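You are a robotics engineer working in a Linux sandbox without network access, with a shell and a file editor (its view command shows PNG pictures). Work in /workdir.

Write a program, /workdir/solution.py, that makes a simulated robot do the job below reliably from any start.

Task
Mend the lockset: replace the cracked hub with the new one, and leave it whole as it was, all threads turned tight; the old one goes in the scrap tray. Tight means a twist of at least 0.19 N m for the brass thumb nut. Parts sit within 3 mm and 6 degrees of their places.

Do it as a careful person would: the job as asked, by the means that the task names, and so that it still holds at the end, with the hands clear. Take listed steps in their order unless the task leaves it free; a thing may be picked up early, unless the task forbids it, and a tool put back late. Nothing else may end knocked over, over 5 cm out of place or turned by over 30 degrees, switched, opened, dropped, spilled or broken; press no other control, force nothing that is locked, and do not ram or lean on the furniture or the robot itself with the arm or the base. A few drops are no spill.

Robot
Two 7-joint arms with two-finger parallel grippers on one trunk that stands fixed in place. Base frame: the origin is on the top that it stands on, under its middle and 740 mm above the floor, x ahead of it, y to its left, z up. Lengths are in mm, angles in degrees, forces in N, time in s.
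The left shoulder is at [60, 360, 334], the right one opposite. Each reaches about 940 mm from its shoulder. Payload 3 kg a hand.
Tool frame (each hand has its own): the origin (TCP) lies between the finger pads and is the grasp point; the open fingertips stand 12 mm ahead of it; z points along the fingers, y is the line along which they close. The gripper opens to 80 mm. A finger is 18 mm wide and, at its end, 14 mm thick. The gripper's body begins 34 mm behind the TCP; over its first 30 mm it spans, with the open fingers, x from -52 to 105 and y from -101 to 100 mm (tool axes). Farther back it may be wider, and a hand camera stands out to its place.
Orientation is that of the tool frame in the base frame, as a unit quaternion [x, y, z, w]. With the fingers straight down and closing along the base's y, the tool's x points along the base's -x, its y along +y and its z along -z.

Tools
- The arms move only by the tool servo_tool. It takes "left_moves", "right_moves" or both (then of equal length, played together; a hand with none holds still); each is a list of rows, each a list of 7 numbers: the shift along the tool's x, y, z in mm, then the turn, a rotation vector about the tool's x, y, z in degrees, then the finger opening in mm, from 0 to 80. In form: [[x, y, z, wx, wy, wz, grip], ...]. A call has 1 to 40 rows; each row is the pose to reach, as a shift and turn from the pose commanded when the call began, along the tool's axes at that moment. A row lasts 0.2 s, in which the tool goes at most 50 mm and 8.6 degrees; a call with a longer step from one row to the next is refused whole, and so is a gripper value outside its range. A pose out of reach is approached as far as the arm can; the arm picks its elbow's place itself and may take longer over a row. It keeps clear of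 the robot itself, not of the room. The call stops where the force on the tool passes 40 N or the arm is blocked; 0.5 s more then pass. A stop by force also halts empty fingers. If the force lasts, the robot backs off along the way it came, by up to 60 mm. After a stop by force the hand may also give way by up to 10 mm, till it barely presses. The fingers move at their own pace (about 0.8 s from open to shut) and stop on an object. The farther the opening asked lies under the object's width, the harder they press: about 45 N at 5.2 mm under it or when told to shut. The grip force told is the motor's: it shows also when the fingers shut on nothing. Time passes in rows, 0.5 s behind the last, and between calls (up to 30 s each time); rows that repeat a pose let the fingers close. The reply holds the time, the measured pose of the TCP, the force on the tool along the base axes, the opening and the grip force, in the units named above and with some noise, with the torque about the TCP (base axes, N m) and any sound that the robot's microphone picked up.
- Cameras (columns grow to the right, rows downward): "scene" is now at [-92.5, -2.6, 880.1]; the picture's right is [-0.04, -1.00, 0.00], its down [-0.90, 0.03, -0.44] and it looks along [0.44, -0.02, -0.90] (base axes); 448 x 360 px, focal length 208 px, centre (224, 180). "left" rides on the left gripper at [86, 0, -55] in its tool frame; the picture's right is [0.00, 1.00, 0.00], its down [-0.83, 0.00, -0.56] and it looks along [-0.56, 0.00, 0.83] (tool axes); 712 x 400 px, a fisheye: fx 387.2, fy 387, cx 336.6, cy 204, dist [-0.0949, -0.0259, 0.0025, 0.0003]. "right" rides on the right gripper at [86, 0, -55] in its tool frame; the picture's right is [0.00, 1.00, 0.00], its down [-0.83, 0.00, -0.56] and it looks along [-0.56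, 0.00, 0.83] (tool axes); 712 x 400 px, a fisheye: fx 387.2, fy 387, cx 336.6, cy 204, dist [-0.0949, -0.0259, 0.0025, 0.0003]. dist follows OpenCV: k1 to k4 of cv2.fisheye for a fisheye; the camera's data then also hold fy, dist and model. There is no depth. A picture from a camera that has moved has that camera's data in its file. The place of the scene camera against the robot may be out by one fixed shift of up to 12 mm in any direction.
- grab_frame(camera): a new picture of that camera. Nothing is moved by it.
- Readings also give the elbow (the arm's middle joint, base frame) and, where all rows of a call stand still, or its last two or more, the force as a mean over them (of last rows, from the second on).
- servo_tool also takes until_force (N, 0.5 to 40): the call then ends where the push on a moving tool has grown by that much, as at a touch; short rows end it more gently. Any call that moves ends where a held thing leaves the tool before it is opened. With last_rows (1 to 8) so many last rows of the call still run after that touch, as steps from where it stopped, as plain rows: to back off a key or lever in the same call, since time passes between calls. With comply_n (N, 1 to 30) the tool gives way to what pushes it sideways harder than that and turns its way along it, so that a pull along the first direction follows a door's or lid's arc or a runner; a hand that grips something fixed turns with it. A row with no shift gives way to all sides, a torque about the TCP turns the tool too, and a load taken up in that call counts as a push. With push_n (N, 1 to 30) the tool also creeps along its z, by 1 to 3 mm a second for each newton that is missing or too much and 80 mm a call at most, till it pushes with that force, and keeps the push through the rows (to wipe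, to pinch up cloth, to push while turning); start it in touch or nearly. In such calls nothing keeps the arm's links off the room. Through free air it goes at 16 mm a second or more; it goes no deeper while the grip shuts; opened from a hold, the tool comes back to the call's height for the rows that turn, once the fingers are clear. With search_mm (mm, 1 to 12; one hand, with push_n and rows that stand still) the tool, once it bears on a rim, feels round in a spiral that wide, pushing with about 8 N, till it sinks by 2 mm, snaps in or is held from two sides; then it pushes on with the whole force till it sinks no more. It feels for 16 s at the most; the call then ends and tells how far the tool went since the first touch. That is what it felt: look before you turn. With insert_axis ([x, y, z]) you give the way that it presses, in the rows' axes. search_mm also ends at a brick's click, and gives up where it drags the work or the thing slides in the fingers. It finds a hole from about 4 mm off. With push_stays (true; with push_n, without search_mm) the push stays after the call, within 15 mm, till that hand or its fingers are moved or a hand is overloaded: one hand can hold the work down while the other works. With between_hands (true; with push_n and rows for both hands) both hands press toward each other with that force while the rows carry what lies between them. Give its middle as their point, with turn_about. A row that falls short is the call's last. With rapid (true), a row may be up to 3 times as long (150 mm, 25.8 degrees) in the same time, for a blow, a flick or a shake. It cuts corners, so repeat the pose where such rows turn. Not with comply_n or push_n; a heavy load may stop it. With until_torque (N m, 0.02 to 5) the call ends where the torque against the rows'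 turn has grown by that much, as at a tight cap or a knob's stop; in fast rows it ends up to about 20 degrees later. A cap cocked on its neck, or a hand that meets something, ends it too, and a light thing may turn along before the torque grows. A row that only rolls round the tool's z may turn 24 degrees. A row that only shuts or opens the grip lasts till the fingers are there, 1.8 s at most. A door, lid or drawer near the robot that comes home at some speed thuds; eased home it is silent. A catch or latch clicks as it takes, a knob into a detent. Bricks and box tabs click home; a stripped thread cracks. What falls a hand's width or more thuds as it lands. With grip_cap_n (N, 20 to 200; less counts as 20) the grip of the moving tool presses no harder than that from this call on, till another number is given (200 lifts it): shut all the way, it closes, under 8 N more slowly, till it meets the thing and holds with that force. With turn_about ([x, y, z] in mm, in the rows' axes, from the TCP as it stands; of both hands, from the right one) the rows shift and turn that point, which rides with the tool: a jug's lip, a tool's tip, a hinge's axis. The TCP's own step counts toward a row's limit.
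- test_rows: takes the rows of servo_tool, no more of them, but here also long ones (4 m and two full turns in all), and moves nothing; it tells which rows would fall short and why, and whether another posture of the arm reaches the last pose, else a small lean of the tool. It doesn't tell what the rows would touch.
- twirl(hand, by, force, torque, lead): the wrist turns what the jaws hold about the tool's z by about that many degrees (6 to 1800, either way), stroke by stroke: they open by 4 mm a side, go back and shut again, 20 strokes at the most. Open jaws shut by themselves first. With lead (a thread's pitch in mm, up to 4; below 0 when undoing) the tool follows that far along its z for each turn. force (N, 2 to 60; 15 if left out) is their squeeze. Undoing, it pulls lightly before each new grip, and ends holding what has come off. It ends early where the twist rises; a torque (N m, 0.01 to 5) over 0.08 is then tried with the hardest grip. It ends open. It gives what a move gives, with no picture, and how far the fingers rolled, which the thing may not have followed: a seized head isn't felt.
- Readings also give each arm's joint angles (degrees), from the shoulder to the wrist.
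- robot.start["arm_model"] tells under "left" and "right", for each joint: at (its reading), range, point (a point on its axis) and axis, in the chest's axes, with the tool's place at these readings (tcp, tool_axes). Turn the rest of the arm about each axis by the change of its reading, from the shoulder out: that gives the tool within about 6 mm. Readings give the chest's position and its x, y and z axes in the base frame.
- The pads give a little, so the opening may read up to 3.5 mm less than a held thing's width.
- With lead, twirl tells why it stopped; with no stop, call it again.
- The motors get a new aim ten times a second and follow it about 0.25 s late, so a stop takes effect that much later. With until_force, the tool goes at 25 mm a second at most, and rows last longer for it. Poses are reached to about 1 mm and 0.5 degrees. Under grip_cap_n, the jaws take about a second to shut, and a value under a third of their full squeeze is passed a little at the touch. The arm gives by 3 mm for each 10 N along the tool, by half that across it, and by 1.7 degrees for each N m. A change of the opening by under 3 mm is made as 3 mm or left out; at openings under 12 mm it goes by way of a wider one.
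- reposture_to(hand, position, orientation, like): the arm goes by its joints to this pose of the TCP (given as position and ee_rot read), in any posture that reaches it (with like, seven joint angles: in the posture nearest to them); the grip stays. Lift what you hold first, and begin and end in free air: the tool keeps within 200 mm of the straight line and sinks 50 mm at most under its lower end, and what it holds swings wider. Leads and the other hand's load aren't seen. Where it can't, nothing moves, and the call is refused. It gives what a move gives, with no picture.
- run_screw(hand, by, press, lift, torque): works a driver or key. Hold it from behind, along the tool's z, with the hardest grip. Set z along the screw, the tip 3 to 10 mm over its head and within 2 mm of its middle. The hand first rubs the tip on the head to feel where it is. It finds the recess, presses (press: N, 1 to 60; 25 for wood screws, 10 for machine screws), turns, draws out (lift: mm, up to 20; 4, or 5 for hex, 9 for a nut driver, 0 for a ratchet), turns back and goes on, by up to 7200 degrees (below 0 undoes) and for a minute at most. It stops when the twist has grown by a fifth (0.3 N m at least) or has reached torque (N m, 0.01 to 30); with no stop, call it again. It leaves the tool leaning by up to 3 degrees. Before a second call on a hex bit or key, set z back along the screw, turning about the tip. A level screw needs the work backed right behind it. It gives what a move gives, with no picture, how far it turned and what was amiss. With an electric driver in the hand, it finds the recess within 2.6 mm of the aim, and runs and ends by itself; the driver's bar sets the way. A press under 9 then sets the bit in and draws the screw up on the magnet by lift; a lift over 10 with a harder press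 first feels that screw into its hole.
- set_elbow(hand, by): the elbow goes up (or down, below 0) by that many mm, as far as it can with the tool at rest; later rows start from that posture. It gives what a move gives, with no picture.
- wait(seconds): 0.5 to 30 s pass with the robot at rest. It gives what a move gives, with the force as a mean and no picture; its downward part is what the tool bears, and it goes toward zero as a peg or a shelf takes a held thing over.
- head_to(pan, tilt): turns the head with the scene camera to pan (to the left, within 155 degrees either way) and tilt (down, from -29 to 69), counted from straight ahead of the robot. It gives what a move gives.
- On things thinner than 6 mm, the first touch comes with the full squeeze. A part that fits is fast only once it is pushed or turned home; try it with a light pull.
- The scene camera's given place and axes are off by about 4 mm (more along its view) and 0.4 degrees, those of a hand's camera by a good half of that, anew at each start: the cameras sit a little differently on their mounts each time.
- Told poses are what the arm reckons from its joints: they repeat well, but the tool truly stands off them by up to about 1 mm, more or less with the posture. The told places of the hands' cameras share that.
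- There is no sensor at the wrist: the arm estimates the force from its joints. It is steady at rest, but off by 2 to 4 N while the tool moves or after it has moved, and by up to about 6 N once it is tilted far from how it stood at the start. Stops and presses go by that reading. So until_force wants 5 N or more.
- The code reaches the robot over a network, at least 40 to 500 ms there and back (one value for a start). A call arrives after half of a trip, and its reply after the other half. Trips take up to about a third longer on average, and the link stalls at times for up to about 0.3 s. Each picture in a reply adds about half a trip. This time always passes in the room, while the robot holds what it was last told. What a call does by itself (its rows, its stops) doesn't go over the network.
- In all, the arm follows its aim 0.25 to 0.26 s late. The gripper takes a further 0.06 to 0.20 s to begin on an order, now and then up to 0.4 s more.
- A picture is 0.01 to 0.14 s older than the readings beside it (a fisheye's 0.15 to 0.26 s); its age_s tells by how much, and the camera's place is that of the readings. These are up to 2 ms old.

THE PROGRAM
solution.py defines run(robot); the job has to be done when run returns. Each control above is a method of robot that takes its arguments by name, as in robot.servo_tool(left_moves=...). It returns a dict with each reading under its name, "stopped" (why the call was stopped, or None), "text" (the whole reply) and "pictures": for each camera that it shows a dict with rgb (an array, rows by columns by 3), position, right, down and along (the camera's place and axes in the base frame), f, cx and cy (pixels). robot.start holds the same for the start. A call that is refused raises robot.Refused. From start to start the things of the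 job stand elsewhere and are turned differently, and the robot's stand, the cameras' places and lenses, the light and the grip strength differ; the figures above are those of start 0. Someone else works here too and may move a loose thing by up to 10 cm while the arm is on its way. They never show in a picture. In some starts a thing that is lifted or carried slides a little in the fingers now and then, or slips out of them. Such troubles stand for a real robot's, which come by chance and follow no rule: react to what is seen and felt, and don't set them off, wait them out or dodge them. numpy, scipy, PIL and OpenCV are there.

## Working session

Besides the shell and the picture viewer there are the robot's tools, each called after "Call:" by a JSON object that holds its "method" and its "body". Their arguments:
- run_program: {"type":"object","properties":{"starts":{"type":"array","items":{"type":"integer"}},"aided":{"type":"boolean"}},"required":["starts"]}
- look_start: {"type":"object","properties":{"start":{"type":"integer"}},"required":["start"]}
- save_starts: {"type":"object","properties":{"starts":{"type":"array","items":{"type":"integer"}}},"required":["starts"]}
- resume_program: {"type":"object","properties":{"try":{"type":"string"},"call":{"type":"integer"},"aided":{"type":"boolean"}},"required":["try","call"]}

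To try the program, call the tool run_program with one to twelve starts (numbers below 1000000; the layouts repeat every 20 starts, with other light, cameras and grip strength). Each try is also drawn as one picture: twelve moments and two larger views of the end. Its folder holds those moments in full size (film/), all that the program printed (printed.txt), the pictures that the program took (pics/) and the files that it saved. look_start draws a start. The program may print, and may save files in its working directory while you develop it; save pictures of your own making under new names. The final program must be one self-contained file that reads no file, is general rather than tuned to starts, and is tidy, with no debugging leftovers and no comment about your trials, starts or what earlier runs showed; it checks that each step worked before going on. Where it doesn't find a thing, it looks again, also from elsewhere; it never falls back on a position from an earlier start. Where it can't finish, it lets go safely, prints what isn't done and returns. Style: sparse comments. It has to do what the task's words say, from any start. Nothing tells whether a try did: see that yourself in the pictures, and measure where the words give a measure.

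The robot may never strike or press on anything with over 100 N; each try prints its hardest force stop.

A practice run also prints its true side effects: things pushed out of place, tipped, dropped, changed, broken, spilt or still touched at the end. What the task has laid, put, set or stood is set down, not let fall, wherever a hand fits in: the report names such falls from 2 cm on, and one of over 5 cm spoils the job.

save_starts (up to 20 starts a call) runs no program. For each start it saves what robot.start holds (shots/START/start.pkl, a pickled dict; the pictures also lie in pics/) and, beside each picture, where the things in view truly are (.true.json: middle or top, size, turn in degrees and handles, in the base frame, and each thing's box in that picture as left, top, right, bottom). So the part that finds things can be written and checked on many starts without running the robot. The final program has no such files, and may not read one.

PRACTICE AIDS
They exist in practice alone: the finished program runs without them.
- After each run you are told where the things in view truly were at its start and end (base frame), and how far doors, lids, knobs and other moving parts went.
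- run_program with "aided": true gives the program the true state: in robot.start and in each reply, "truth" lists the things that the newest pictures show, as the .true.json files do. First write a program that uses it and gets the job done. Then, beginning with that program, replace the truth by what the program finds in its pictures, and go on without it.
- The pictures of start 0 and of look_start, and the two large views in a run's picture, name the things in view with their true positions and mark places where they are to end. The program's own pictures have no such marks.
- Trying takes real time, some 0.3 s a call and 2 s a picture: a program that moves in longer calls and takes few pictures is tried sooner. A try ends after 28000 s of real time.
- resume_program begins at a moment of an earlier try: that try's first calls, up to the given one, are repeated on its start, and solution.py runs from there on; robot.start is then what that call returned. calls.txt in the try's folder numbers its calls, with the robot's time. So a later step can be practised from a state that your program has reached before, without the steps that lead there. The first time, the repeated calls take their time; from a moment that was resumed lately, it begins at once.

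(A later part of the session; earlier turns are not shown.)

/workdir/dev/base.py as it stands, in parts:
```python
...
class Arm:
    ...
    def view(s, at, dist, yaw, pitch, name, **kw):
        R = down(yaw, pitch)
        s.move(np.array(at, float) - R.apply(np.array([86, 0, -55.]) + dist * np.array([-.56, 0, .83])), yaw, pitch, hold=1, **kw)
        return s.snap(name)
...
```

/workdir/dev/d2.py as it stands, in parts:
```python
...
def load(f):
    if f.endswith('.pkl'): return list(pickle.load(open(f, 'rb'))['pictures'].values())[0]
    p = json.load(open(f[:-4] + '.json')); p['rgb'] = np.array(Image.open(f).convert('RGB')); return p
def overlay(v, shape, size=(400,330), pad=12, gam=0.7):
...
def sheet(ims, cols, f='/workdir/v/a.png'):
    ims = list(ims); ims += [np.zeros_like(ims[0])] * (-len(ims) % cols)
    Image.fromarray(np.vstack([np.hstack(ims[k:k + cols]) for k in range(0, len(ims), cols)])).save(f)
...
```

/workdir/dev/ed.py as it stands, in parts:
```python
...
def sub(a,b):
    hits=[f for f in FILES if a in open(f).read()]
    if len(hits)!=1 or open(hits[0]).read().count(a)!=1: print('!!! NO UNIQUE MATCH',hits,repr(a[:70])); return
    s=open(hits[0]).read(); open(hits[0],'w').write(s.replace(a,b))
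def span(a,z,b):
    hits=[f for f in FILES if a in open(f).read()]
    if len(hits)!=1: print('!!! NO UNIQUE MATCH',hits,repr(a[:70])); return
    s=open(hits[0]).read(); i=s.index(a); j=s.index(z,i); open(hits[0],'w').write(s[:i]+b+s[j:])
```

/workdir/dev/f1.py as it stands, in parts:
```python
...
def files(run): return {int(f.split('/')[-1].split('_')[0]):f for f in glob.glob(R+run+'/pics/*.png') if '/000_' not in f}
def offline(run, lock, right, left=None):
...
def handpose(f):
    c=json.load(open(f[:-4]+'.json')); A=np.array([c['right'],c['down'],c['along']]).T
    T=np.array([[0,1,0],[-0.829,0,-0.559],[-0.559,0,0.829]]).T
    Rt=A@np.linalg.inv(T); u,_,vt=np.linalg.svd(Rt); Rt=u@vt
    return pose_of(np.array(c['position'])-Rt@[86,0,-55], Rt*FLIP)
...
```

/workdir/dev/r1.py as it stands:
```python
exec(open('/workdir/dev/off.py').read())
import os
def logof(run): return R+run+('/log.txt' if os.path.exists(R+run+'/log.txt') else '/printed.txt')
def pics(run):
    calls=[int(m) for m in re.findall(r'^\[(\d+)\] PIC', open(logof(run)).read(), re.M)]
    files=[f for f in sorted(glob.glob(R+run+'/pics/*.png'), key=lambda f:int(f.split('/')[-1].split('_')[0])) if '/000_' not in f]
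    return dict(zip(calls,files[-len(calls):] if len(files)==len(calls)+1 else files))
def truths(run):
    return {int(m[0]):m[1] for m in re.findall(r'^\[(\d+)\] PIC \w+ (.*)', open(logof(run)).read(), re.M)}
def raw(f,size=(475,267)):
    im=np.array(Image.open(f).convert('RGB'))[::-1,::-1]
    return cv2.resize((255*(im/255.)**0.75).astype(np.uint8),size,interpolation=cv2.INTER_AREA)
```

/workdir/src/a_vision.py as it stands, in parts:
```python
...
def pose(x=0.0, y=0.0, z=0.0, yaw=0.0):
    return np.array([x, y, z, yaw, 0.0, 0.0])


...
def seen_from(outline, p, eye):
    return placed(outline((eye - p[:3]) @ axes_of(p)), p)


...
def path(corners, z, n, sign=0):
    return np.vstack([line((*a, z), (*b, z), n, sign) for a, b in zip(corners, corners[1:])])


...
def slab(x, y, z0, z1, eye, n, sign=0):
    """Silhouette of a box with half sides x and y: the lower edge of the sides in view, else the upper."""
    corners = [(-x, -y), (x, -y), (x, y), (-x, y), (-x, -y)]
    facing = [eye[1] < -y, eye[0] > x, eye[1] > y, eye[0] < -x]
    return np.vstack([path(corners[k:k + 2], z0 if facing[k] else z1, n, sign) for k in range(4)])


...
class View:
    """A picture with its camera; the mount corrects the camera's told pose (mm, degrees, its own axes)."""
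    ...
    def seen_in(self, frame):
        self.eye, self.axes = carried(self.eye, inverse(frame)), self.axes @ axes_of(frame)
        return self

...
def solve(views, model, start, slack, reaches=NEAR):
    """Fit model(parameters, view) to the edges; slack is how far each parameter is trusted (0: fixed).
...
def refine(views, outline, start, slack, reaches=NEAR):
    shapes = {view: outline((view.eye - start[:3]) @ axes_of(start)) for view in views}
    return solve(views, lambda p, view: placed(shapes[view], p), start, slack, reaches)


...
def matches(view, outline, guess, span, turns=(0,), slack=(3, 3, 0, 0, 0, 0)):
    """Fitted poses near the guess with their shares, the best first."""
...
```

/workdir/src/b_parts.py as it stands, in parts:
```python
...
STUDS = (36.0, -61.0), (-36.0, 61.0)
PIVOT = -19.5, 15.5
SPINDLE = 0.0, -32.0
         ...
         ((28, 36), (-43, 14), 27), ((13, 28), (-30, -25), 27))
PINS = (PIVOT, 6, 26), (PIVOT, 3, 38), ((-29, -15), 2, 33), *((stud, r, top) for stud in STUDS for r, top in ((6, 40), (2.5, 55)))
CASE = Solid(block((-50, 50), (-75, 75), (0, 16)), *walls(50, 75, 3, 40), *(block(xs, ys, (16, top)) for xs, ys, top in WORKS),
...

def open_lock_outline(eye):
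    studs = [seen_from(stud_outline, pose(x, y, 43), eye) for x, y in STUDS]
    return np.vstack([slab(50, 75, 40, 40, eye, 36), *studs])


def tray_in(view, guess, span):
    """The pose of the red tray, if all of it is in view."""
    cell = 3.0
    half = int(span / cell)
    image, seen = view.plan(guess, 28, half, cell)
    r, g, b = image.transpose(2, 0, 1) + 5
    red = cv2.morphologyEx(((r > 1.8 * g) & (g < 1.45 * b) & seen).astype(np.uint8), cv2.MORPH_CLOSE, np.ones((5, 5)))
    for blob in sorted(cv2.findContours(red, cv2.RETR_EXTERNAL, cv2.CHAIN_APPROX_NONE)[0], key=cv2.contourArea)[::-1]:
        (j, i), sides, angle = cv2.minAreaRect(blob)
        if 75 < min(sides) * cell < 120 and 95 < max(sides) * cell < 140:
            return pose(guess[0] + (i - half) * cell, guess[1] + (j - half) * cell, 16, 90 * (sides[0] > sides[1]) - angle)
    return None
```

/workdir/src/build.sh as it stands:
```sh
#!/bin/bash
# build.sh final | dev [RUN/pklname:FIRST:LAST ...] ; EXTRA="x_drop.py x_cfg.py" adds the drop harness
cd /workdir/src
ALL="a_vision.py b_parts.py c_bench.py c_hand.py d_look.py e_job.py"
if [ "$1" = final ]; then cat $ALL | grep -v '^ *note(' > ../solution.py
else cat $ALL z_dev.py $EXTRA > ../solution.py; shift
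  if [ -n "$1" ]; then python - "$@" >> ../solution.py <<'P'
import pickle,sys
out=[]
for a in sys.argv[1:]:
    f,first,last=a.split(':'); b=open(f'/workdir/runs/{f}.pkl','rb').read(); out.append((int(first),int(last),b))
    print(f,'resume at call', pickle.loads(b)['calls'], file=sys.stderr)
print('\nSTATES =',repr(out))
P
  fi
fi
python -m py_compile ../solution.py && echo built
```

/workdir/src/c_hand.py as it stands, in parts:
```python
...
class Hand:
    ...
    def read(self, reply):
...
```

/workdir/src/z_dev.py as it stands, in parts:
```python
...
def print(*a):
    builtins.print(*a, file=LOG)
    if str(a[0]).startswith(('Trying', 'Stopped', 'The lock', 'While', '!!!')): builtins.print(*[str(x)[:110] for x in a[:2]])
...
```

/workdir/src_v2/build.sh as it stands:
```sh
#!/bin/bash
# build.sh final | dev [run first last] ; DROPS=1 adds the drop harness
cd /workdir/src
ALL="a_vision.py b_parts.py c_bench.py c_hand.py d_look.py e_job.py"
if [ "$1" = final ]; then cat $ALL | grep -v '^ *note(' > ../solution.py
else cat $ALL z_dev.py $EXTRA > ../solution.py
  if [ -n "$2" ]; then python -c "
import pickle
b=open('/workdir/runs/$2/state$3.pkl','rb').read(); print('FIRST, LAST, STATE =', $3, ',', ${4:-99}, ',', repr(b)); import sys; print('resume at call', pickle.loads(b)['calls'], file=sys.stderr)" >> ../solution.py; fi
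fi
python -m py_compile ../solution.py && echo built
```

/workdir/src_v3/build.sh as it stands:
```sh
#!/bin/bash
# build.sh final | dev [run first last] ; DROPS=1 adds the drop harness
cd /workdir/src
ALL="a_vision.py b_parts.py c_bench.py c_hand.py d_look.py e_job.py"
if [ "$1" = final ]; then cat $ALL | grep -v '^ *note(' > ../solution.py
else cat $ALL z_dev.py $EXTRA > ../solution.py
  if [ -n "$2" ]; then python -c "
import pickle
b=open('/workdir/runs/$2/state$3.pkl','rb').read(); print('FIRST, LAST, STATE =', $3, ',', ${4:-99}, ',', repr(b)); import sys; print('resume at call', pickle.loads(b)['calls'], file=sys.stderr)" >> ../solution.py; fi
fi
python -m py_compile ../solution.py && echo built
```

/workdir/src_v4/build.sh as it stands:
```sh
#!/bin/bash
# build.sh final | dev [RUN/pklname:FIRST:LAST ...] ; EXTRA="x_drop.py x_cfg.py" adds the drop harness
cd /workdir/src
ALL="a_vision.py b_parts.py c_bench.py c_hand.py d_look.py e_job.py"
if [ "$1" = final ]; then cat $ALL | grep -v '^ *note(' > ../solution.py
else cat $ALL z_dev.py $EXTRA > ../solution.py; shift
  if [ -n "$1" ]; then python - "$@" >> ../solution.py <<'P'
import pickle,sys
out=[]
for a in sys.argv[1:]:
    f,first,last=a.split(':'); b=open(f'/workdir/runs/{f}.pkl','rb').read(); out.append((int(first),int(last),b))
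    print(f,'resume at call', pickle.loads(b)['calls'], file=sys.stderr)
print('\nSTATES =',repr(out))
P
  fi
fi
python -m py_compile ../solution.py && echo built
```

```bash
cd /workdir; cat dev/c3.py; cat dev/f1.py; cat dev/ed.py; cat dev/h1.py; cat dev/m28.py
```

```text
exec(open('/workdir/dev/f1.py').read())
import os
if not os.path.exists('/workdir/dev/open.pkl'):
    S=[]
    for s in range(22,32):
        if s==28: continue
        job,F=auto(f'025_start{s}'); L=job.bench.lock.pose; got=0
        for k in sorted(F):
            if 'right' not in F[k] or k<200: continue
            h=handpose(F[k]); g=compose(h,inverse(job.bench.lock.over))
            if apart(g,L)<8 and abs(g[2])<3 and abs(g[3])<3: S.append((s,k,F[k],job.right.mount,L))
    pickle.dump(S,open('/workdir/dev/open.pkl','wb'))
S=pickle.load(open('/workdir/dev/open.pkl','rb'))
if __name__!='y':
  ims=[]
  for s,k,f,m,L in S:
    v=View(load(f),m); fs=matches(v,open_lock_outline,L,12,np.arange(-10,11,5),(3,3,0,3,0,0))
    print(s,k,*[f'{(p-L)[[0,1,3]]} {sh:.2f}' for p,sh in fs])
    if (s,k) in ((23,231),(22,230),(24,231),(26,237)) or len(ims)<2: ims.append(overlay(v,seen_from(open_lock_outline,fs[0][0],v.eye),(480,480),20,0.55))
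  sheet(ims[-3:],3)
__name__='x'
exec(open('/workdir/dev/r1.py').read())
def files(run): return {int(f.split('/')[-1].split('_')[0]):f for f in glob.glob(R+run+'/pics/*.png') if '/000_' not in f}
def offline(run, lock, right, left=None):
    job=Job(Fake()); F=files(run); job.bench.shift(pose(*lock)); job.queue=[]; job.used=[]
    def look(hand, vp):
        f=F[job.queue.pop(0)]; v=View(load(f), getattr(job,f.split('_')[-1][:-4]).mount); job.used.append(v); return v
    job.look=look; job.use=lambda h:h
    job.queue=list(right); job.calibrate(job.right)
    if left: job.queue=list(left); job.calibrate(job.left)
    job.view=lambda n:(job.queue.insert(0,n),look(None,None))[1]
    return job
def save_state(job, run, name, calls):
    keep = lambda o: {k: v for k, v in vars(o).items() if k in ('pose', 'place', 'spot', 'mount', 'opening', 'calibrated')}
    pickle.dump(dict(things=[keep(o) for o in everything(job)], active='right', calls=calls), open(R+run+'/'+name+'.pkl','wb'))
def handpose(f):
    c=json.load(open(f[:-4]+'.json')); A=np.array([c['right'],c['down'],c['along']]).T
    T=np.array([[0,1,0],[-0.829,0,-0.559],[-0.559,0,0.829]]).T
    Rt=A@np.linalg.inv(T); u,_,vt=np.linalg.svd(Rt); Rt=u@vt
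    return pose_of(np.array(c['position'])-Rt@[86,0,-55], Rt*FLIP)
def auto(run):
    global note
    F=files(run); rs=sorted(k for k in F if 'right' in F[k])[:5]; ls=sorted(k for k in F if 'left' in F[k])[1:6]
    keep=note; note=lambda *a:None
    job=offline(run,handpose(F[rs[0]])[:2],rs,ls); note=keep
    return job,F
import glob
FILES=[f'/workdir/src/{f}.py' for f in 'a_vision b_parts c_bench c_hand d_look e_job z_dev x_drop'.split()]
def sub(a,b):
    hits=[f for f in FILES if a in open(f).read()]
    if len(hits)!=1 or open(hits[0]).read().count(a)!=1: print('!!! NO UNIQUE MATCH',hits,repr(a[:70])); return
    s=open(hits[0]).read(); open(hits[0],'w').write(s.replace(a,b))
def span(a,z,b):
    hits=[f for f in FILES if a in open(f).read()]
    if len(hits)!=1: print('!!! NO UNIQUE MATCH',hits,repr(a[:70])); return
    s=open(hits[0]).read(); i=s.index(a); j=s.index(z,i); open(hits[0],'w').write(s[:i]+b+s[j:])
exec(open('/workdir/dev/f1.py').read())
ims=[]
for s in range(22,32):
    if s==28: continue
    run=f'025_start{s}'; job,F=auto(run); c=job.bench.lever; L=job.bench.lock.pose; hand=job.right
    for k in sorted(F):
        if 'right' not in F[k] or s==29 and k>265: continue
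        h=handpose(F[k]); at=compose(L,compose(c.seat,c.over))
        if apart(h,at)<6 and abs(wrap(h[3]-90))<6 and 88<h[2]<94:
            v=job.view(k); hand.look=lambda:v; hand.pose=h; hand.load=c; hand.hold=held=inverse(c.over)
            print(s,k,h[:4]-at[:4],end=''); ok=job.check_hold(hand)
            ims.append(overlay(v,seen_from(c.outline,hand.hold,v.eye),(230,330)))
sheet(ims,6)
exec(open('/workdir/dev/f1.py').read())
job=offline('025_start28',(375,170),(42,44,46,49,52),(7,9,11,14,17)); b=job.bench
b.stand.pose=pose(475,470,12); b.tray.pose=pose(455,-145,16,90)
for p,at,pl in ((b.knob,pose(474,469,16),'stand'),(b.new_hub,pose(322,-12,12,5),'board')):
    p.pose,p.place=at,pl
for part in (b.cover, b.lever, b.rose, *b.nuts):
    part.spot = next(iter(b.free_spots(part, (job.right,))), None)
b.rose.place='astray'; b.rose.pose=pose(345,300,12)
save_state(job,'025_start28','s104',104)
```

```bash
cd /workdir; cat dev/r1.py; src/build.sh dev; python dev/c3.py
```

```text
exec(open('/workdir/dev/off.py').read())
import os
def logof(run): return R+run+('/log.txt' if os.path.exists(R+run+'/log.txt') else '/printed.txt')
def pics(run):
    calls=[int(m) for m in re.findall(r'^\[(\d+)\] PIC', open(logof(run)).read(), re.M)]
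    files=[f for f in sorted(glob.glob(R+run+'/pics/*.png'), key=lambda f:int(f.split('/')[-1].split('_')[0])) if '/000_' not in f]
    return dict(zip(calls,files[-len(calls):] if len(files)==len(calls)+1 else files))
def truths(run):
    return {int(m[0]):m[1] for m in re.findall(r'^\[(\d+)\] PIC \w+ (.*)', open(logof(run)).read(), re.M)}
def raw(f,size=(475,267)):
    im=np.array(Image.open(f).convert('RGB'))[::-1,::-1]
    return cv2.resize((255*(im/255.)**0.75).astype(np.uint8),size,interpolation=cv2.INTER_AREA)
built
22 208 [-2.94  0.25  0.09] 0.58 [0.76 0.09 0.05] 0.54 [-8.29 -3.64  5.46] 0.37
22 233 [-2.41 -0.44  0.12] 0.63 [ 1.26 -0.32  0.2 ] 0.44 [-7.64 -3.64  5.03] 0.37
22 303 [-2.68 -0.37  0.05] 0.80 [ 1.22 -0.35  0.15] 0.58 [-7.35 -4.02  4.77] 0.41
22 321 [-2.93 -0.13 -0.08] 0.65 [-2.88 -5.11 -0.21] 0.58 [ 1.06 -0.28  0.09] 0.49
22 344 [-2.76  0.09  0.02] 0.60 [-2.86 -5.07 -0.28] 0.58 [1.07 0.04 0.13] 0.48
23 209 [ 2.05 -1.77  0.16] 0.60 [-1.65  1.88  0.3 ] 0.49 [-2.24 -5.18  4.68] 0.33
23 231 [ 2.53 -6.35  0.3 ] 0.60 [ 2.26 -2.2   0.21] 0.55 [-1.45  1.55  0.22] 0.48
23 286 [ 2.3  -2.28  0.24] 0.66 [-1.44  1.43  0.26] 0.50 [-2.05 -5.4   4.57] 0.32
23 304 [ 2.13 -2.17  0.19] 0.60 [-1.64  1.44  0.27] 0.51 [-2.51 -5.87  5.01] 0.36
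23 327 [ 2.18 -6.38  0.33] 0.54 [-1.63  1.36  0.26] 0.53 [ 2.02 -2.41  0.27] 0.53
23 396 [ 1.65 -1.86  0.49] 0.67 [ 1.92 -6.72  0.17] 0.63 [-2.11  1.73  0.79] 0.52
24 207 [-3.2   1.96 -0.16] 0.61 [ 0.4  -1.98  0.18] 0.56 [-8.24 -2.09  5.26] 0.38
24 231 [-3.62  2.05 -0.07] 0.58 [ 0.16 -2.41  0.04] 0.57 [-8.08 -1.49  4.61] 0.43
24 254 [-3.88  2.12  0.16] 0.58 [-3.62 -2.46 -0.27] 0.54 [-0.18 -2.42 -0.17] 0.49
25 207 [-2.71  2.05 -0.47] 0.51 [ 1.27  0.37 -0.19] 0.35 [-7.92 -2.15  4.9 ] 0.32
25 231 [-2.81 -2.91 -0.56] 0.58 [-2.92  2.13 -0.39] 0.56 [ 1.14 -2.94 -0.01] 0.49
25 255 [-2.84 -2.91 -0.43] 0.52 [-2.9   2.17 -0.36] 0.50 [ 1.23 -2.89 -0.12] 0.40
26 213 [ 0.21 -2.87  0.21] 0.64 [ 0.27 -7.46  0.26] 0.58 [0.15 0.57 0.38] 0.51
26 237 [-0.14 -2.87  0.25] 0.64 [-0.22  0.5   0.44] 0.53 [-5.19 -6.36  5.12] 0.37
26 258 [ 0.16 -2.69  0.31] 0.63 [ 0.24 -7.11  0.29] 0.58 [0.12 0.7  0.36] 0.56
27 209 [ 3.01  0.78 -0.27] 0.74 [-0.74  0.79 -0.09] 0.56 [-10.38  -3.92   0.85] 0.51
27 233 [ 2.88  1.04 -0.18] 0.59 [-0.85  1.07 -0.03] 0.46 [-1.6  -2.25  4.05] 0.42
27 252 [ 2.8  -3.91 -0.27] 0.60 [ 2.83  0.97 -0.26] 0.59 [-0.87  1.03 -0.11] 0.50
27 277 [ 2.94 -3.81 -0.66] 0.66 [ 2.71  1.09 -0.19] 0.65 [-1.01  1.1  -0.05] 0.50
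29 216 [ 3.07 -1.8   0.05] 0.63 [-0.57  1.78  0.12] 0.47 [-1.77 -5.48  5.13] 0.33
29 240 [ 1.97 -2.35  0.11] 0.60 [-1.72  1.25  0.22] 0.46 [-2.91 -6.09  5.11] 0.35
29 262 [ 1.76 -2.34  0.1 ] 0.61 [-1.97  1.42  0.26] 0.50 [-3.74 -5.94  5.46] 0.36
30 210 [ 2.63 -2.25 -0.77] 0.68 [-1.09  1.32 -0.59] 0.47 [-2.51 -5.61  4.15] 0.33
30 234 [ 2.67 -6.09 -0.7 ] 0.63 [ 2.65 -1.6  -0.74] 0.57 [-1.1   1.98 -0.47] 0.47
30 252 [ 2.07 -1.83 -0.71] 0.53 [-1.62  1.83 -0.48] 0.46 [-2.77 -5.19  4.11] 0.33
30 274 [ 2.14 -1.76 -0.51] 0.57 [-1.58  1.87 -0.35] 0.51 [-3.22 -5.66  4.82] 0.34
31 211 [-1.58 -0.86  0.48] 0.61 [-1.61 -0.86  0.52] 0.61 [-6.36 -4.18  5.13] 0.40
31 233 [-1.76 -0.73  0.42] 0.61 [-1.74 -0.72  0.43] 0.61 [-6.46 -3.97  4.92] 0.41
31 251 [-1.68 -0.73  0.5 ] 0.55 [-1.68 -0.73  0.49] 0.55 [-5.69 -4.03  4.69] 0.31
31 253 [-1.79 -1.05  0.48] 0.54 [ 0.71  0.23 -1.75] 0.32 [-6.89 -5.09  5.74] 0.31
31 278 [-2.06 -0.75  0.5 ] 0.58 [-2.07 -0.75  0.5 ] 0.58 [-6.3  -4.1   4.84] 0.40
```

```bash
cd /workdir; cat dev/off.py; cat > dev/c4.py <<'E'
exec(open('/workdir/dev/f1.py').read())
S=pickle.load(open('/workdir/dev/open.pkl','rb'))
for s,k,f,m,L in S:
    if (s,k) in ((23,231),(24,231),(27,209),(22,303)):
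        print(s,k,L,m)
ims=[]
for s,k,f,m,L in S:
    if (s,k) in ((23,231),(22,303)):
        v=View(load(f),m); fs=matches(v,open_lock_outline,L,12,np.arange(-10,11,5),(3,3,0,3,0,0))
        im=np.array(Image.open(f).convert('RGB'))[::-1,::-1]
        im=cv2.resize((255*(im/255.)**0.6).astype(np.uint8),None,fx=2,fy=2,interpolation=cv2.INTER_CUBIC)
        ims.append(im[:,150:1250])
Image.fromarray(np.vstack(ims)).save('/workdir/v/a.png')
E
python dev/c4.py; cat runs/025_start23/report.txt 2>/dev/null | head -50; ls runs/025_start23
```

```text
import sys, pickle, json, glob, time, re
from PIL import Image
src=''.join(open(f'/workdir/src/{f}.py').read() for f in 'a_vision b_parts c_bench c_hand d_look e_job'.split())
exec(open('/workdir/dev/d2.py').read())
exec(compile(src,'sol','exec'))
def note(*a): print('  *', *[round(float(x), 2) if isinstance(x, (float, np.floating)) else x for x in a])
class Fake:
    class Refused(Exception): pass
    start = pickle.load(open('/workdir/shots/0/start.pkl','rb'))
def everything(job):
    b = job.bench
    return (b.lock, b.stand, b.tray, *b.parts, job.left, job.right)
def restored(f):
    job=Job(Fake()); s=pickle.load(open(f,'rb'))
    for o, d in zip(everything(job), s['things']): vars(o).update(d)
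    job.active = s['active'] and getattr(job, s['active'])
    return job, s
22 303 [376.   121.06  -0.     0.07  -0.     0.  ] [ 1.31 -1.65 -1.33  0.27  0.15  0.11]
23 231 [373.48 120.68  -0.    -0.14   0.     0.  ] [ 0.38 -1.02  3.07  0.27 -0.35  0.2 ]
24 231 [376.58 219.87  -0.     0.11  -0.     0.  ] [ 0.22 -0.24  5.85  0.01 -0.09  0.11]
27 209 [374.03 169.    -0.     0.01  -0.     0.  ] [-1.64 -4.29 -1.75  0.18 -0.   -0.1 ]
calls.txt
film
film.png
pics
printed.txt
solution.py
```

View /workdir/v/a.png

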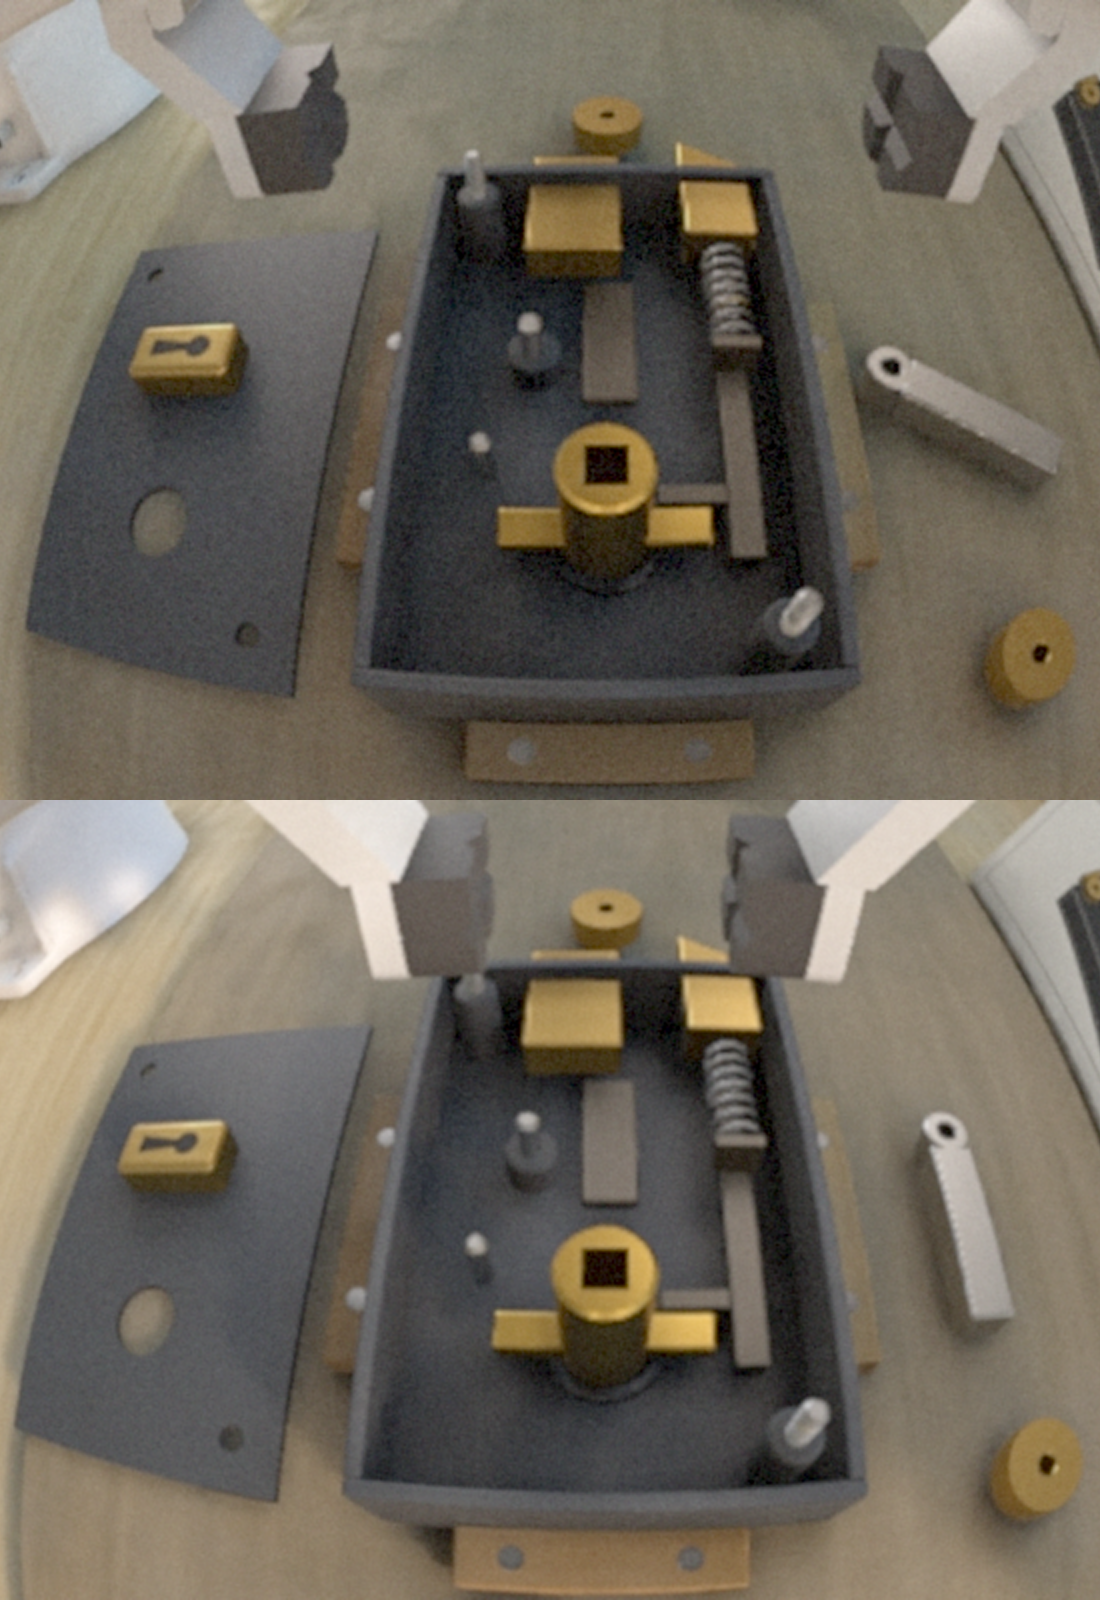

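```bash
cd /workdir; cat > dev/c4.py <<'E'
exec(open('/workdir/dev/f1.py').read())
if not os.path.exists('/workdir/dev/open2.pkl'):
    S=pickle.load(open('/workdir/dev/open.pkl','rb')); out=[]; cal={}
    for s,k,f,m,L in S:
        if s not in cal:
            F=files(f'025_start{s}'); rs=sorted(k for k in F if 'right' in F[k])[:5]
            job=offline(f'025_start{s}',handpose(F[rs[0]])[:2],rs); cal[s]=job.right.mount,job.bench.lock.pose
        out.append((s,k,f,*cal[s]))
    pickle.dump(out,open('/workdir/dev/open2.pkl','wb'))
S=pickle.load(open('/workdir/dev/open2.pkl','rb'))
views=[]
for s,k,f,m,L in S:
    v=View(load(f),m); p,sh=refine([v],open_lock_outline,L,(3,3,0,3,0,0),(3,2,2))
    print(s,k,L[:2],(p-L)[[0,1,3]],round(sh,2))
    views.append(v.seen_in(p))
def model(q,view):
    a,b,c,d,e,f,g,h,i,j,k,l,m,n,o=q
    return np.vstack([path([(a,70),(a,c),(b,c),(b,70)],34,10,1),path([(d,70),(d,f),(e,f),(e,70)],33,8,1),
      path([(g,38),(g,i),(h,i),(h,38)],19,10,1), path([(j,-20),(j,l),(k,l),(k,10)],27,10,1), slab(m,n,40,40,view.eye,20), path([(-45,-o),(45,-o)],12,20)])
q0=np.array([-22,5,49,23,43,52,-5,8,2,28,36,-43,47,72,75.])
q,sh=solve(views,model,q0,np.full(len(q0),3.),(4,3,2,2))
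print(q,sh)
sheet([overlay(v,model(q,v),(700,700),20,0.55) for v in (views[2],views[6])],2)
E
python dev/c4.py; cat dev/d2.py
```

```text
  * calib [374.94 121.3   -0.9    0.06  -0.1    0.14] 0.89
  * calib [375.3  121.22  -0.21   0.1   -0.35  -0.03] 0.75
  * calib [375.31 121.41  -0.74  -0.    -0.22   0.06] 0.82
  * calib [375.85 120.07  -0.54   0.17   0.05   0.35] 0.88
  * calib [373.06 120.84  -0.83   0.02  -0.18  -0.31] 0.83
  * mount [374.42 120.08   0.     0.07  -0.01  -0.02   1.3   -1.63  -1.32   0.25   0.14   0.1 ] [374.47 120.12   0.     0.06  -0.    -0.06   1.31  -1.65  -1.33   0.27   0.15   0.11] 0.83
  * calib [376.89 116.68   2.46  -0.53  -0.18   0.07] 0.89
  * calib [376.73 117.6    2.7   -0.46  -0.2   -0.13] 0.81
  * calib [376.48 117.04   2.8   -0.41  -0.05   0.12] 0.85
  * calib [374.6  116.76   2.49  -0.47  -0.24   0.11] 0.91
  * calib [376.78 120.3    2.81  -0.54   0.07   0.01] 0.86
  * mount [375.23 118.87   0.    -0.14   0.01   0.02   0.42  -1.16   3.08   0.31  -0.34   0.21] [375.14 118.87   0.    -0.14   0.01   0.12   0.38  -1.02   3.07   0.27  -0.35   0.2 ] 0.84
  * calib [374.6  217.44   5.18   0.02   0.03   0.11] 0.88
  * calib [374.49 217.38   5.2    0.14  -0.12  -0.1 ] 0.79
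  * calib [374.45 217.55   4.73   0.05   0.06   0.09] 0.84
  * calib [371.28 218.64   4.99   0.14   0.06   0.16] 0.86
  * calib [377.13 221.04   5.13  -0.03  -0.04  -0.01] 0.88
  * mount [373.94 220.6    0.     0.14  -0.02   0.01   0.23  -0.21   5.93  -0.    -0.08   0.06] [373.91 220.6    0.     0.15  -0.03   0.08   0.22  -0.24   5.85   0.01  -0.09   0.11] 0.84
  * calib [323.92  71.57   1.76   0.16   0.12   0.06] 0.91
  * calib [324.31  70.84   2.31   0.28  -0.13   0.04] 0.86
  * calib [324.41  71.29   1.92  -0.04  -0.16   0.07] 0.83
  * calib [324.17  71.22   2.11   0.31   0.17   0.22] 0.91
  * calib [324.19  71.14   2.31   0.21   0.01  -0.09] 0.9
  * mount [324.18  71.09   0.     0.    -0.     0.     0.85  -1.18   1.66  -0.04   0.26  -0.08] [324.16  71.12   0.     0.05   0.02   0.01   0.76  -1.38   1.71   0.03   0.23  -0.07] 0.88
  * calib [376.06  64.98   3.22  -0.32  -0.52   0.04] 0.89
  * calib [376.29  65.47   3.53  -0.29  -0.52  -0.06] 0.78
  * calib [376.18  65.54   3.16  -0.22  -0.25   0.04] 0.83
  * calib [372.36  66.09   3.34  -0.19  -0.21   0.32] 0.94
  * calib [378.29  70.43   3.41  -0.33   0.01  -0.4 ] 0.89
  * mount [374.75  69.02   0.    -0.15  -0.01  -0.     1.26  -0.37   4.55   0.41  -0.05   0.11] [374.71  69.01   0.    -0.12  -0.05   0.01   1.07  -0.34   4.53   0.41  -0.11   0.14] 0.86
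  * calib [374.88 174.01   0.61   0.04  -0.08  -0.01] 0.93
  * calib [374.73 174.29   0.5   -0.    -0.05  -0.06] 0.83
  * calib [374.63 174.38   0.49   0.05  -0.13   0.14] 0.87
  * calib [378.79 173.71   0.79   0.12  -0.03   0.09] 0.94
  * calib [372.2  168.6    0.68   0.01   0.05  -0.19] 0.9
  * mount [376.25 170.23   0.    -0.04   0.01   0.    -1.66  -4.27  -1.8    0.17  -0.02  -0.1 ] [376.26 170.26   0.    -0.05   0.02   0.02  -1.64  -4.29  -1.75   0.18  -0.    -0.1 ] 0.89
  * calib [376.38 218.96  -2.47   0.1   -0.31   0.03] 0.91
  * calib [375.92 219.25  -2.5    0.1   -0.29  -0.26] 0.8
  * calib [376.11 219.87  -1.95   0.23  -0.09  -0.12] 0.9
  * calib [375.86 219.2   -1.92   0.22  -0.27   0.07] 0.93
  * calib [374.98 219.49  -2.4    0.16   0.22  -0.29] 0.9
  * mount [375.55 219.18   0.    -0.15   0.01   0.    -0.24  -0.44  -2.01   0.41  -0.14  -0.42] [375.64 219.23   0.    -0.17   0.02   0.04  -0.41  -0.26  -1.98   0.37  -0.17  -0.41] 0.85
  * calib [327.22  69.33   1.18   0.23  -0.04  -0.04] 0.91
  * calib [326.72  69.14   1.09   0.27  -0.21  -0.02] 0.82
  * calib [326.93  70.     1.11   0.32  -0.08   0.08] 0.87
  * calib [325.91  68.83   1.31   0.34  -0.01   0.09] 0.94
  * calib [326.2   70.53   1.3    0.18  -0.01  -0.26] 0.91
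  * mount [325.85  69.7    0.    -0.15  -0.02   0.     1.2   -1.11   1.15   0.19   0.11  -0.39] [325.84  69.7    0.    -0.14  -0.03   0.01   1.24  -1.01   1.15   0.16   0.12  -0.36] 0.88
  * calib [375.13 171.17  -0.3   -0.55  -0.36  -0.18] 0.91
  * calib [374.61 172.09  -0.14  -0.43  -0.24  -0.25] 0.85
  * calib [374.93 170.99   0.51  -0.6   -0.28  -0.2 ] 0.87
  * calib [376.23 170.16  -0.06  -0.39  -0.32   0.14] 0.92
  * calib [372.05 170.11   0.2   -0.39   0.2   -0.18] 0.88
  * mount [374.18 169.53   0.     0.05   0.     0.02  -1.25  -2.96  -1.03   0.35  -0.56   0.26] [374.1  169.51   0.     0.07  -0.     0.07  -1.43  -2.89  -1.06   0.33  -0.62   0.27] 0.87
22 208 [374.47 120.12] [-1.37  0.99  0.14] 0.59
22 233 [374.47 120.12] [-0.87  0.52  0.13] 0.62
22 303 [374.47 120.12] [-1.13  0.56  0.07] 0.79
22 321 [374.47 120.12] [-1.35  0.78 -0.04] 0.65
22 344 [374.47 120.12] [-1.24  1.02  0.06] 0.6
23 209 [375.14 118.87] [0.38 0.05 0.15] 0.61
23 231 [375.14 118.87] [ 0.58 -0.32  0.16] 0.57
23 286 [375.14 118.87] [ 0.64 -0.47  0.24] 0.66
23 304 [375.14 118.87] [ 0.48 -0.35  0.17] 0.59
23 327 [375.14 118.87] [ 0.36 -0.59  0.26] 0.51
23 396 [375.14 118.87] [-0.01 -0.04  0.49] 0.66
24 207 [373.91 220.6 ] [-0.33  1.25 -0.26] 0.62
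24 231 [373.91 220.6 ] [-0.89  0.98  0.18] 0.53
24 254 [373.91 220.6 ] [-1.18  1.35  0.15] 0.61
25 207 [324.16  71.12] [-0.89  0.89 -0.17] 0.52
25 231 [324.16  71.12] [-1.07  0.94 -0.12] 0.55
25 255 [324.16  71.12] [-1.    0.64  0.07] 0.42
26 213 [374.71  69.01] [ 0.4  -0.58  0.26] 0.64
26 237 [374.71  69.01] [ 0.04 -0.57  0.3 ] 0.65
26 258 [374.71  69.01] [ 0.35 -0.4   0.36] 0.64
27 209 [376.26 170.26] [ 0.78 -0.47 -0.21] 0.74
27 233 [376.26 170.26] [ 0.65 -0.21 -0.13] 0.59
27 252 [376.26 170.26] [ 0.6  -0.29 -0.21] 0.59
27 277 [376.26 170.26] [ 0.49 -0.16 -0.11] 0.64
29 216 [375.64 219.23] [1.56 0.01 0.01] 0.63
29 240 [375.64 219.23] [ 0.46 -0.54  0.06] 0.6
29 262 [375.64 219.23] [ 0.26 -0.52  0.06] 0.61
30 210 [325.84  69.7 ] [ 0.59 -1.21 -0.63] 0.68
30 234 [325.84  69.7 ] [ 0.62 -0.56 -0.6 ] 0.58
30 252 [325.84  69.7 ] [ 0.03 -0.79 -0.59] 0.53
30 274 [325.84  69.7 ] [ 0.1  -0.71 -0.4 ] 0.56
31 211 [374.1  169.51] [-0.05  0.66  0.35] 0.6
31 233 [374.1  169.51] [-0.2   0.78  0.26] 0.61
31 251 [374.1  169.51] [-0.13  0.78  0.33] 0.55
31 253 [374.1  169.51] [-0.24  0.46  0.32] 0.53
31 278 [374.1  169.51] [-0.51  0.76  0.34] 0.58
[-22.18   4.13  44.05  22.3   43.    52.45  -5.82   7.7   -0.29  27.74  35.25 -41.38  46.13  71.32  75.03] 0.8401453086638797
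import sys, pickle, json, glob, time
from PIL import Image
exec(open('/workdir/src/a_vision.py').read()); exec(open('/workdir/src/b_parts.py').read())
np.set_printoptions(precision=2, suppress=True, linewidth=200)
R='/workdir/runs/'
def load(f):
    if f.endswith('.pkl'): return list(pickle.load(open(f, 'rb'))['pictures'].values())[0]
    p = json.load(open(f[:-4] + '.json')); p['rgb'] = np.array(Image.open(f).convert('RGB')); return p
def overlay(v, shape, size=(400,330), pad=12, gam=0.7):
    uv = v.pixels(shape[:, :3]); uv = uv[v.sees(uv)]
    if not len(uv): return np.zeros((size[1], size[0], 3), np.uint8)
    lo = np.maximum(uv.min(0) - pad, 0).astype(int); hi = np.minimum(uv.max(0) + pad, v.image.shape[1::-1]).astype(int)
    im = (255 * (np.asarray(v.picture['rgb'])[lo[1]:hi[1], lo[0]:hi[0]] / 255.) ** gam).astype(np.uint8)
    zoom = min(size[0] / im.shape[1], size[1] / im.shape[0])
    im = cv2.resize(im, None, fx=zoom, fy=zoom, interpolation=cv2.INTER_CUBIC)
    for p in ((uv - lo + .5) * zoom - .5): cv2.circle(im, tuple(np.round(p * 4).astype(int)), 4, (0, 255, 0), -1, cv2.LINE_AA, 2)
    if 'dist' in v.picture: im = np.ascontiguousarray(im[::-1, ::-1])
    o = np.zeros((size[1], size[0], 3), np.uint8); im = im[:size[1], :size[0]]; o[:im.shape[0], :im.shape[1]] = im
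    return o
def sheet(ims, cols, f='/workdir/v/a.png'):
    ims = list(ims); ims += [np.zeros_like(ims[0])] * (-len(ims) % cols)
    Image.fromarray(np.vstack([np.hstack(ims[k:k + cols]) for k in range(0, len(ims), cols)])).save(f)
def truth(i):
    return {x['name']:x for x in json.load(open(glob.glob(f'/workdir/shots/{i}/pics/*scene*.true.json')[0]))['things']}
```

View /workdir/v/a.png

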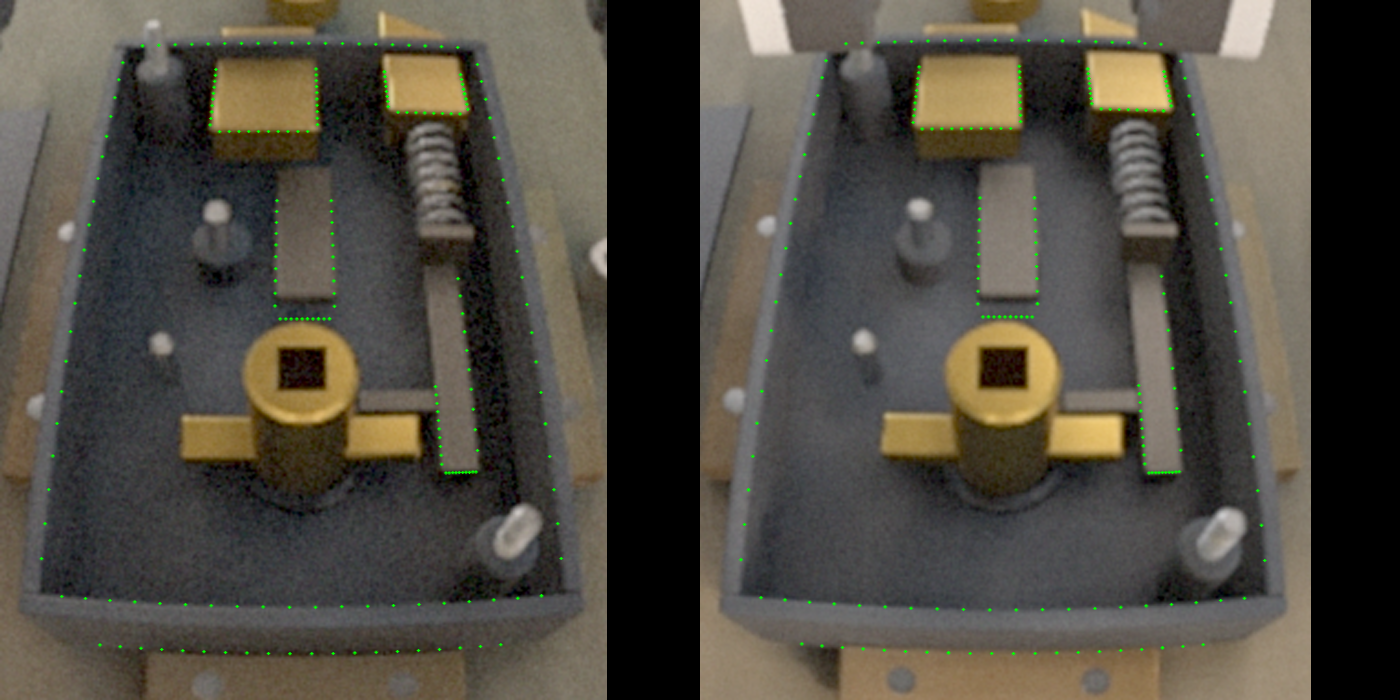

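```bash
cd /workdir; cat > dev/e1.py <<'E'
exec(open('/workdir/dev/ed.py').read())
span("def open_lock_outline(eye):","def tray_in",'''def open_lock_outline(eye):
    studs = [seen_from(stud_outline, pose(x, y, 43), eye) for x, y in STUDS]
    bars = [path([(left, far), (left, near), (right, near), (right, far)], top, 12, 1) for left, right, near, far, top in BARS]
    return np.vstack([slab(50, 75, 40, 40, eye, 20), slab(46.2, 71.3, 40, 40, eye, 20), *bars, *studs])


''')
sub("PINS = (PIVOT","BARS = (-22.2, 4.1, 44, 70, 34), (22.3, 43, 52.4, 70, 33), (-5.4, 7.5, 5, 38, 19), (27.7, 35.3, -41.4, 0, 27)\nPINS = (PIVOT")
sub("PIVOT = -19.5, 15.5","PIVOT = -19.0, 15.6")
E
python dev/e1.py; cat > dev/c5.py <<'E'
exec(open('/workdir/dev/f1.py').read())
S=pickle.load(open('/workdir/dev/open2.pkl','rb')); views=[]
old=lambda eye: np.vstack([slab(50, 75, 40, 40, eye, 36), *[seen_from(stud_outline, pose(x, y, 43), eye) for x, y in STUDS]])
D=[]
for s,k,f,m,L in S:
    v=View(load(f),m); p0,_=refine([v],old,L,(3,3,0,3,0,0),(3,2,2))
    fs=matches(v,open_lock_outline,L+pose(3,-4),12,np.arange(-10,11,5),(3,3,0,3,0,0))
    print(s,k,*[f'{(p-p0)[[0,1,3]]} {sh:.2f}' for p,sh in fs]); D.append((fs[0][0]-p0)[[0,1,3]])
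    views.append(v.seen_in(fs[0][0]))
print(np.mean(D,0),np.std(D,0))
def model(q,view):
    return np.vstack([path([(l,B[3]),(l,n),(r,n),(r,B[3])],B[4],10,1) for (l,r,n),B in zip(q.reshape(-1,3),BARS)])
q,sh=solve(views,model,np.array(BARS)[:,:3].ravel(),np.full(12,3.),(3,2,2)); print(q,sh)
E
python dev/c5.py
```

```text
22 208 [-0.19  0.32 -0.06] 0.76 [ -0.16 -17.74  -0.05] 0.40 [ 3.61 -3.7  -0.06] 0.38
22 233 [-0.12  0.52 -0.08] 0.80 [ -0.08 -15.29  -0.16] 0.41 [ 3.65 -3.59 -0.11] 0.36
22 303 [-0.    0.06 -0.02] 0.87 [  0.06 -16.92  -0.02] 0.42 [ 3.8  -4.05 -0.17] 0.38
22 321 [-0.01  0.06  0.05] 0.80 [ 3.83 -3.91  0.01] 0.36 [10.63 -4.43 10.18] 0.23
22 344 [-0.04  0.06 -0.07] 0.78 [ -0.03 -15.77  -0.11] 0.45 [ 3.8  -3.96 -0.1 ] 0.38
23 209 [ 0.08  0.01 -0.04] 0.81 [ 0.08 -3.95 -0.08] 0.56 [  0.15 -16.34  -0.02] 0.39
23 231 [ 0.07  0.01 -0.08] 0.77 [ 0.1  -4.04 -0.05] 0.57 [  0.1  -16.08   0.04] 0.36
23 286 [ 0.05 -0.   -0.05] 0.79 [ 0.08 -4.42 -0.1 ] 0.51 [10.36 -5.13  9.78] 0.21
23 304 [ 0.01 -0.   -0.03] 0.75 [ 0.06 -4.15 -0.02] 0.53 [  0.07 -16.3    0.03] 0.38
23 327 [ 0.07  0.13 -0.1 ] 0.74 [ 0.13 -3.96 -0.06] 0.54 [  0.1  -15.85  -0.14] 0.36
23 396 [0.05 0.02 0.07] 0.80 [ 0.11 -4.83  0.12] 0.55 [-5.41  0.63 -5.02] 0.31
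24 207 [-0.37 -0.15  0.28] 0.80 [ -0.28 -15.59   0.33] 0.38 [ 3.49 -3.91  0.34] 0.34
24 231 [-0.06  0.25 -0.21] 0.76 [ 3.78 -3.79 -0.09] 0.32 [9.74 1.47 8.63] 0.22
24 254 [-0.02  0.01 -0.11] 0.79 [ 3.7  -4.42 -0.3 ] 0.26 [9.72 1.07 8.68] 0.24
25 207 [ 0.04 -0.17  0.13] 0.76 [  0.07 -17.18   0.16] 0.37 [ 3.9  -4.03  0.13] 0.30
25 231 [ 0.02 -0.09  0.05] 0.80 [  0.04 -16.78  -0.03] 0.34 [ 3.79 -4.26  0.09] 0.25
25 255 [ 0.01  0.21 -0.11] 0.73 [  0.08 -16.5   -0.18] 0.37 [ 3.74 -4.55 -0.33] 0.23
26 213 [ 0.05 -0.04  0.05] 0.79 [ 0.09 -4.29  0.08] 0.54 [-5.59  1.48 -5.26] 0.26
26 237 [ 0.06 -0.2   0.03] 0.81 [ 0.09 -3.73  0.01] 0.55 [  0.16 -16.16   0.03] 0.37
26 258 [-0.   -0.14  0.04] 0.81 [ 0.04 -4.35  0.06] 0.55 [7.77 0.82 7.24] 0.22
27 209 [0.01 0.03 0.16] 0.82 [ 0.06 -3.7   0.13] 0.54 [-9.71  0.28 -9.27] 0.24
27 233 [ 0.07 -0.23  0.01] 0.89 [ 0.08 -3.77  0.02] 0.52 [ 9.77 -5.    9.31] 0.21
27 252 [0.07 0.01 0.09] 0.79 [ 0.12 -3.76  0.06] 0.55 [10.21 -4.04  8.93] 0.20
27 277 [ 0.1  -0.08  0.06] 0.79 [ 0.07 -5.14 -0.03] 0.55 [  0.06 -17.11   0.16] 0.41
29 216 [ 0.12 -0.03  0.04] 0.80 [ 0.16 -4.28  0.08] 0.51 [ 0.15 -4.28  0.08] 0.51
29 240 [ 0.13 -0.02  0.03] 0.79 [ 0.15 -3.95  0.  ] 0.53 [10.55 -5.08 10.13] 0.19
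29 262 [0.1  0.02 0.01] 0.74 [ 0.15 -4.18  0.11] 0.49 [10.14 -5.09  9.93] 0.19
30 210 [ 0.08 -0.05  0.16] 0.80 [ 0.07 -0.04  0.15] 0.80 [-8.16  1.18 -8.39] 0.25
30 234 [ 0.01 -0.11  0.17] 0.82 [-0.02 -4.53  0.18] 0.55 [ -0.13 -16.09   0.19] 0.40
30 252 [0.09 0.06 0.15] 0.77 [ 0.11 -4.27  0.3 ] 0.54 [ -0.03 -15.74   0.07] 0.39
30 274 [0.01 0.   0.17] 0.79 [-0.01 -4.63  0.1 ] 0.55 [ 0.56 -4.11  0.72] 0.38
31 211 [ 0.02 -0.17  0.09] 0.83 [ 2.16 -4.87  2.12] 0.30 [7.28 0.31 6.42] 0.26
31 233 [-0.04 -0.06  0.11] 0.81 [  0.11 -17.4    0.24] 0.35 [ 2.13 -4.84  2.15] 0.32
31 251 [0.03 0.02 0.12] 0.79 [  0.23 -16.88   0.19] 0.38 [ 1.8  -5.27  1.81] 0.32
31 253 [ 0.02 -0.08  0.06] 0.78 [ 0.1  -9.92  0.12] 0.46 [ 1.92 -5.3   1.83] 0.30
31 278 [0.04 0.02 0.07] 0.79 [  0.22 -17.46   0.15] 0.40 [ 3.9  -3.78  0.14] 0.31
[0.02 0.01 0.03] [0.09 0.14 0.1 ]
[-22.19   4.15  44.04  22.31  43.02  52.45  -5.84   7.69   5.37  27.67  35.24 -41.4 ] 0.9772094817675854
```

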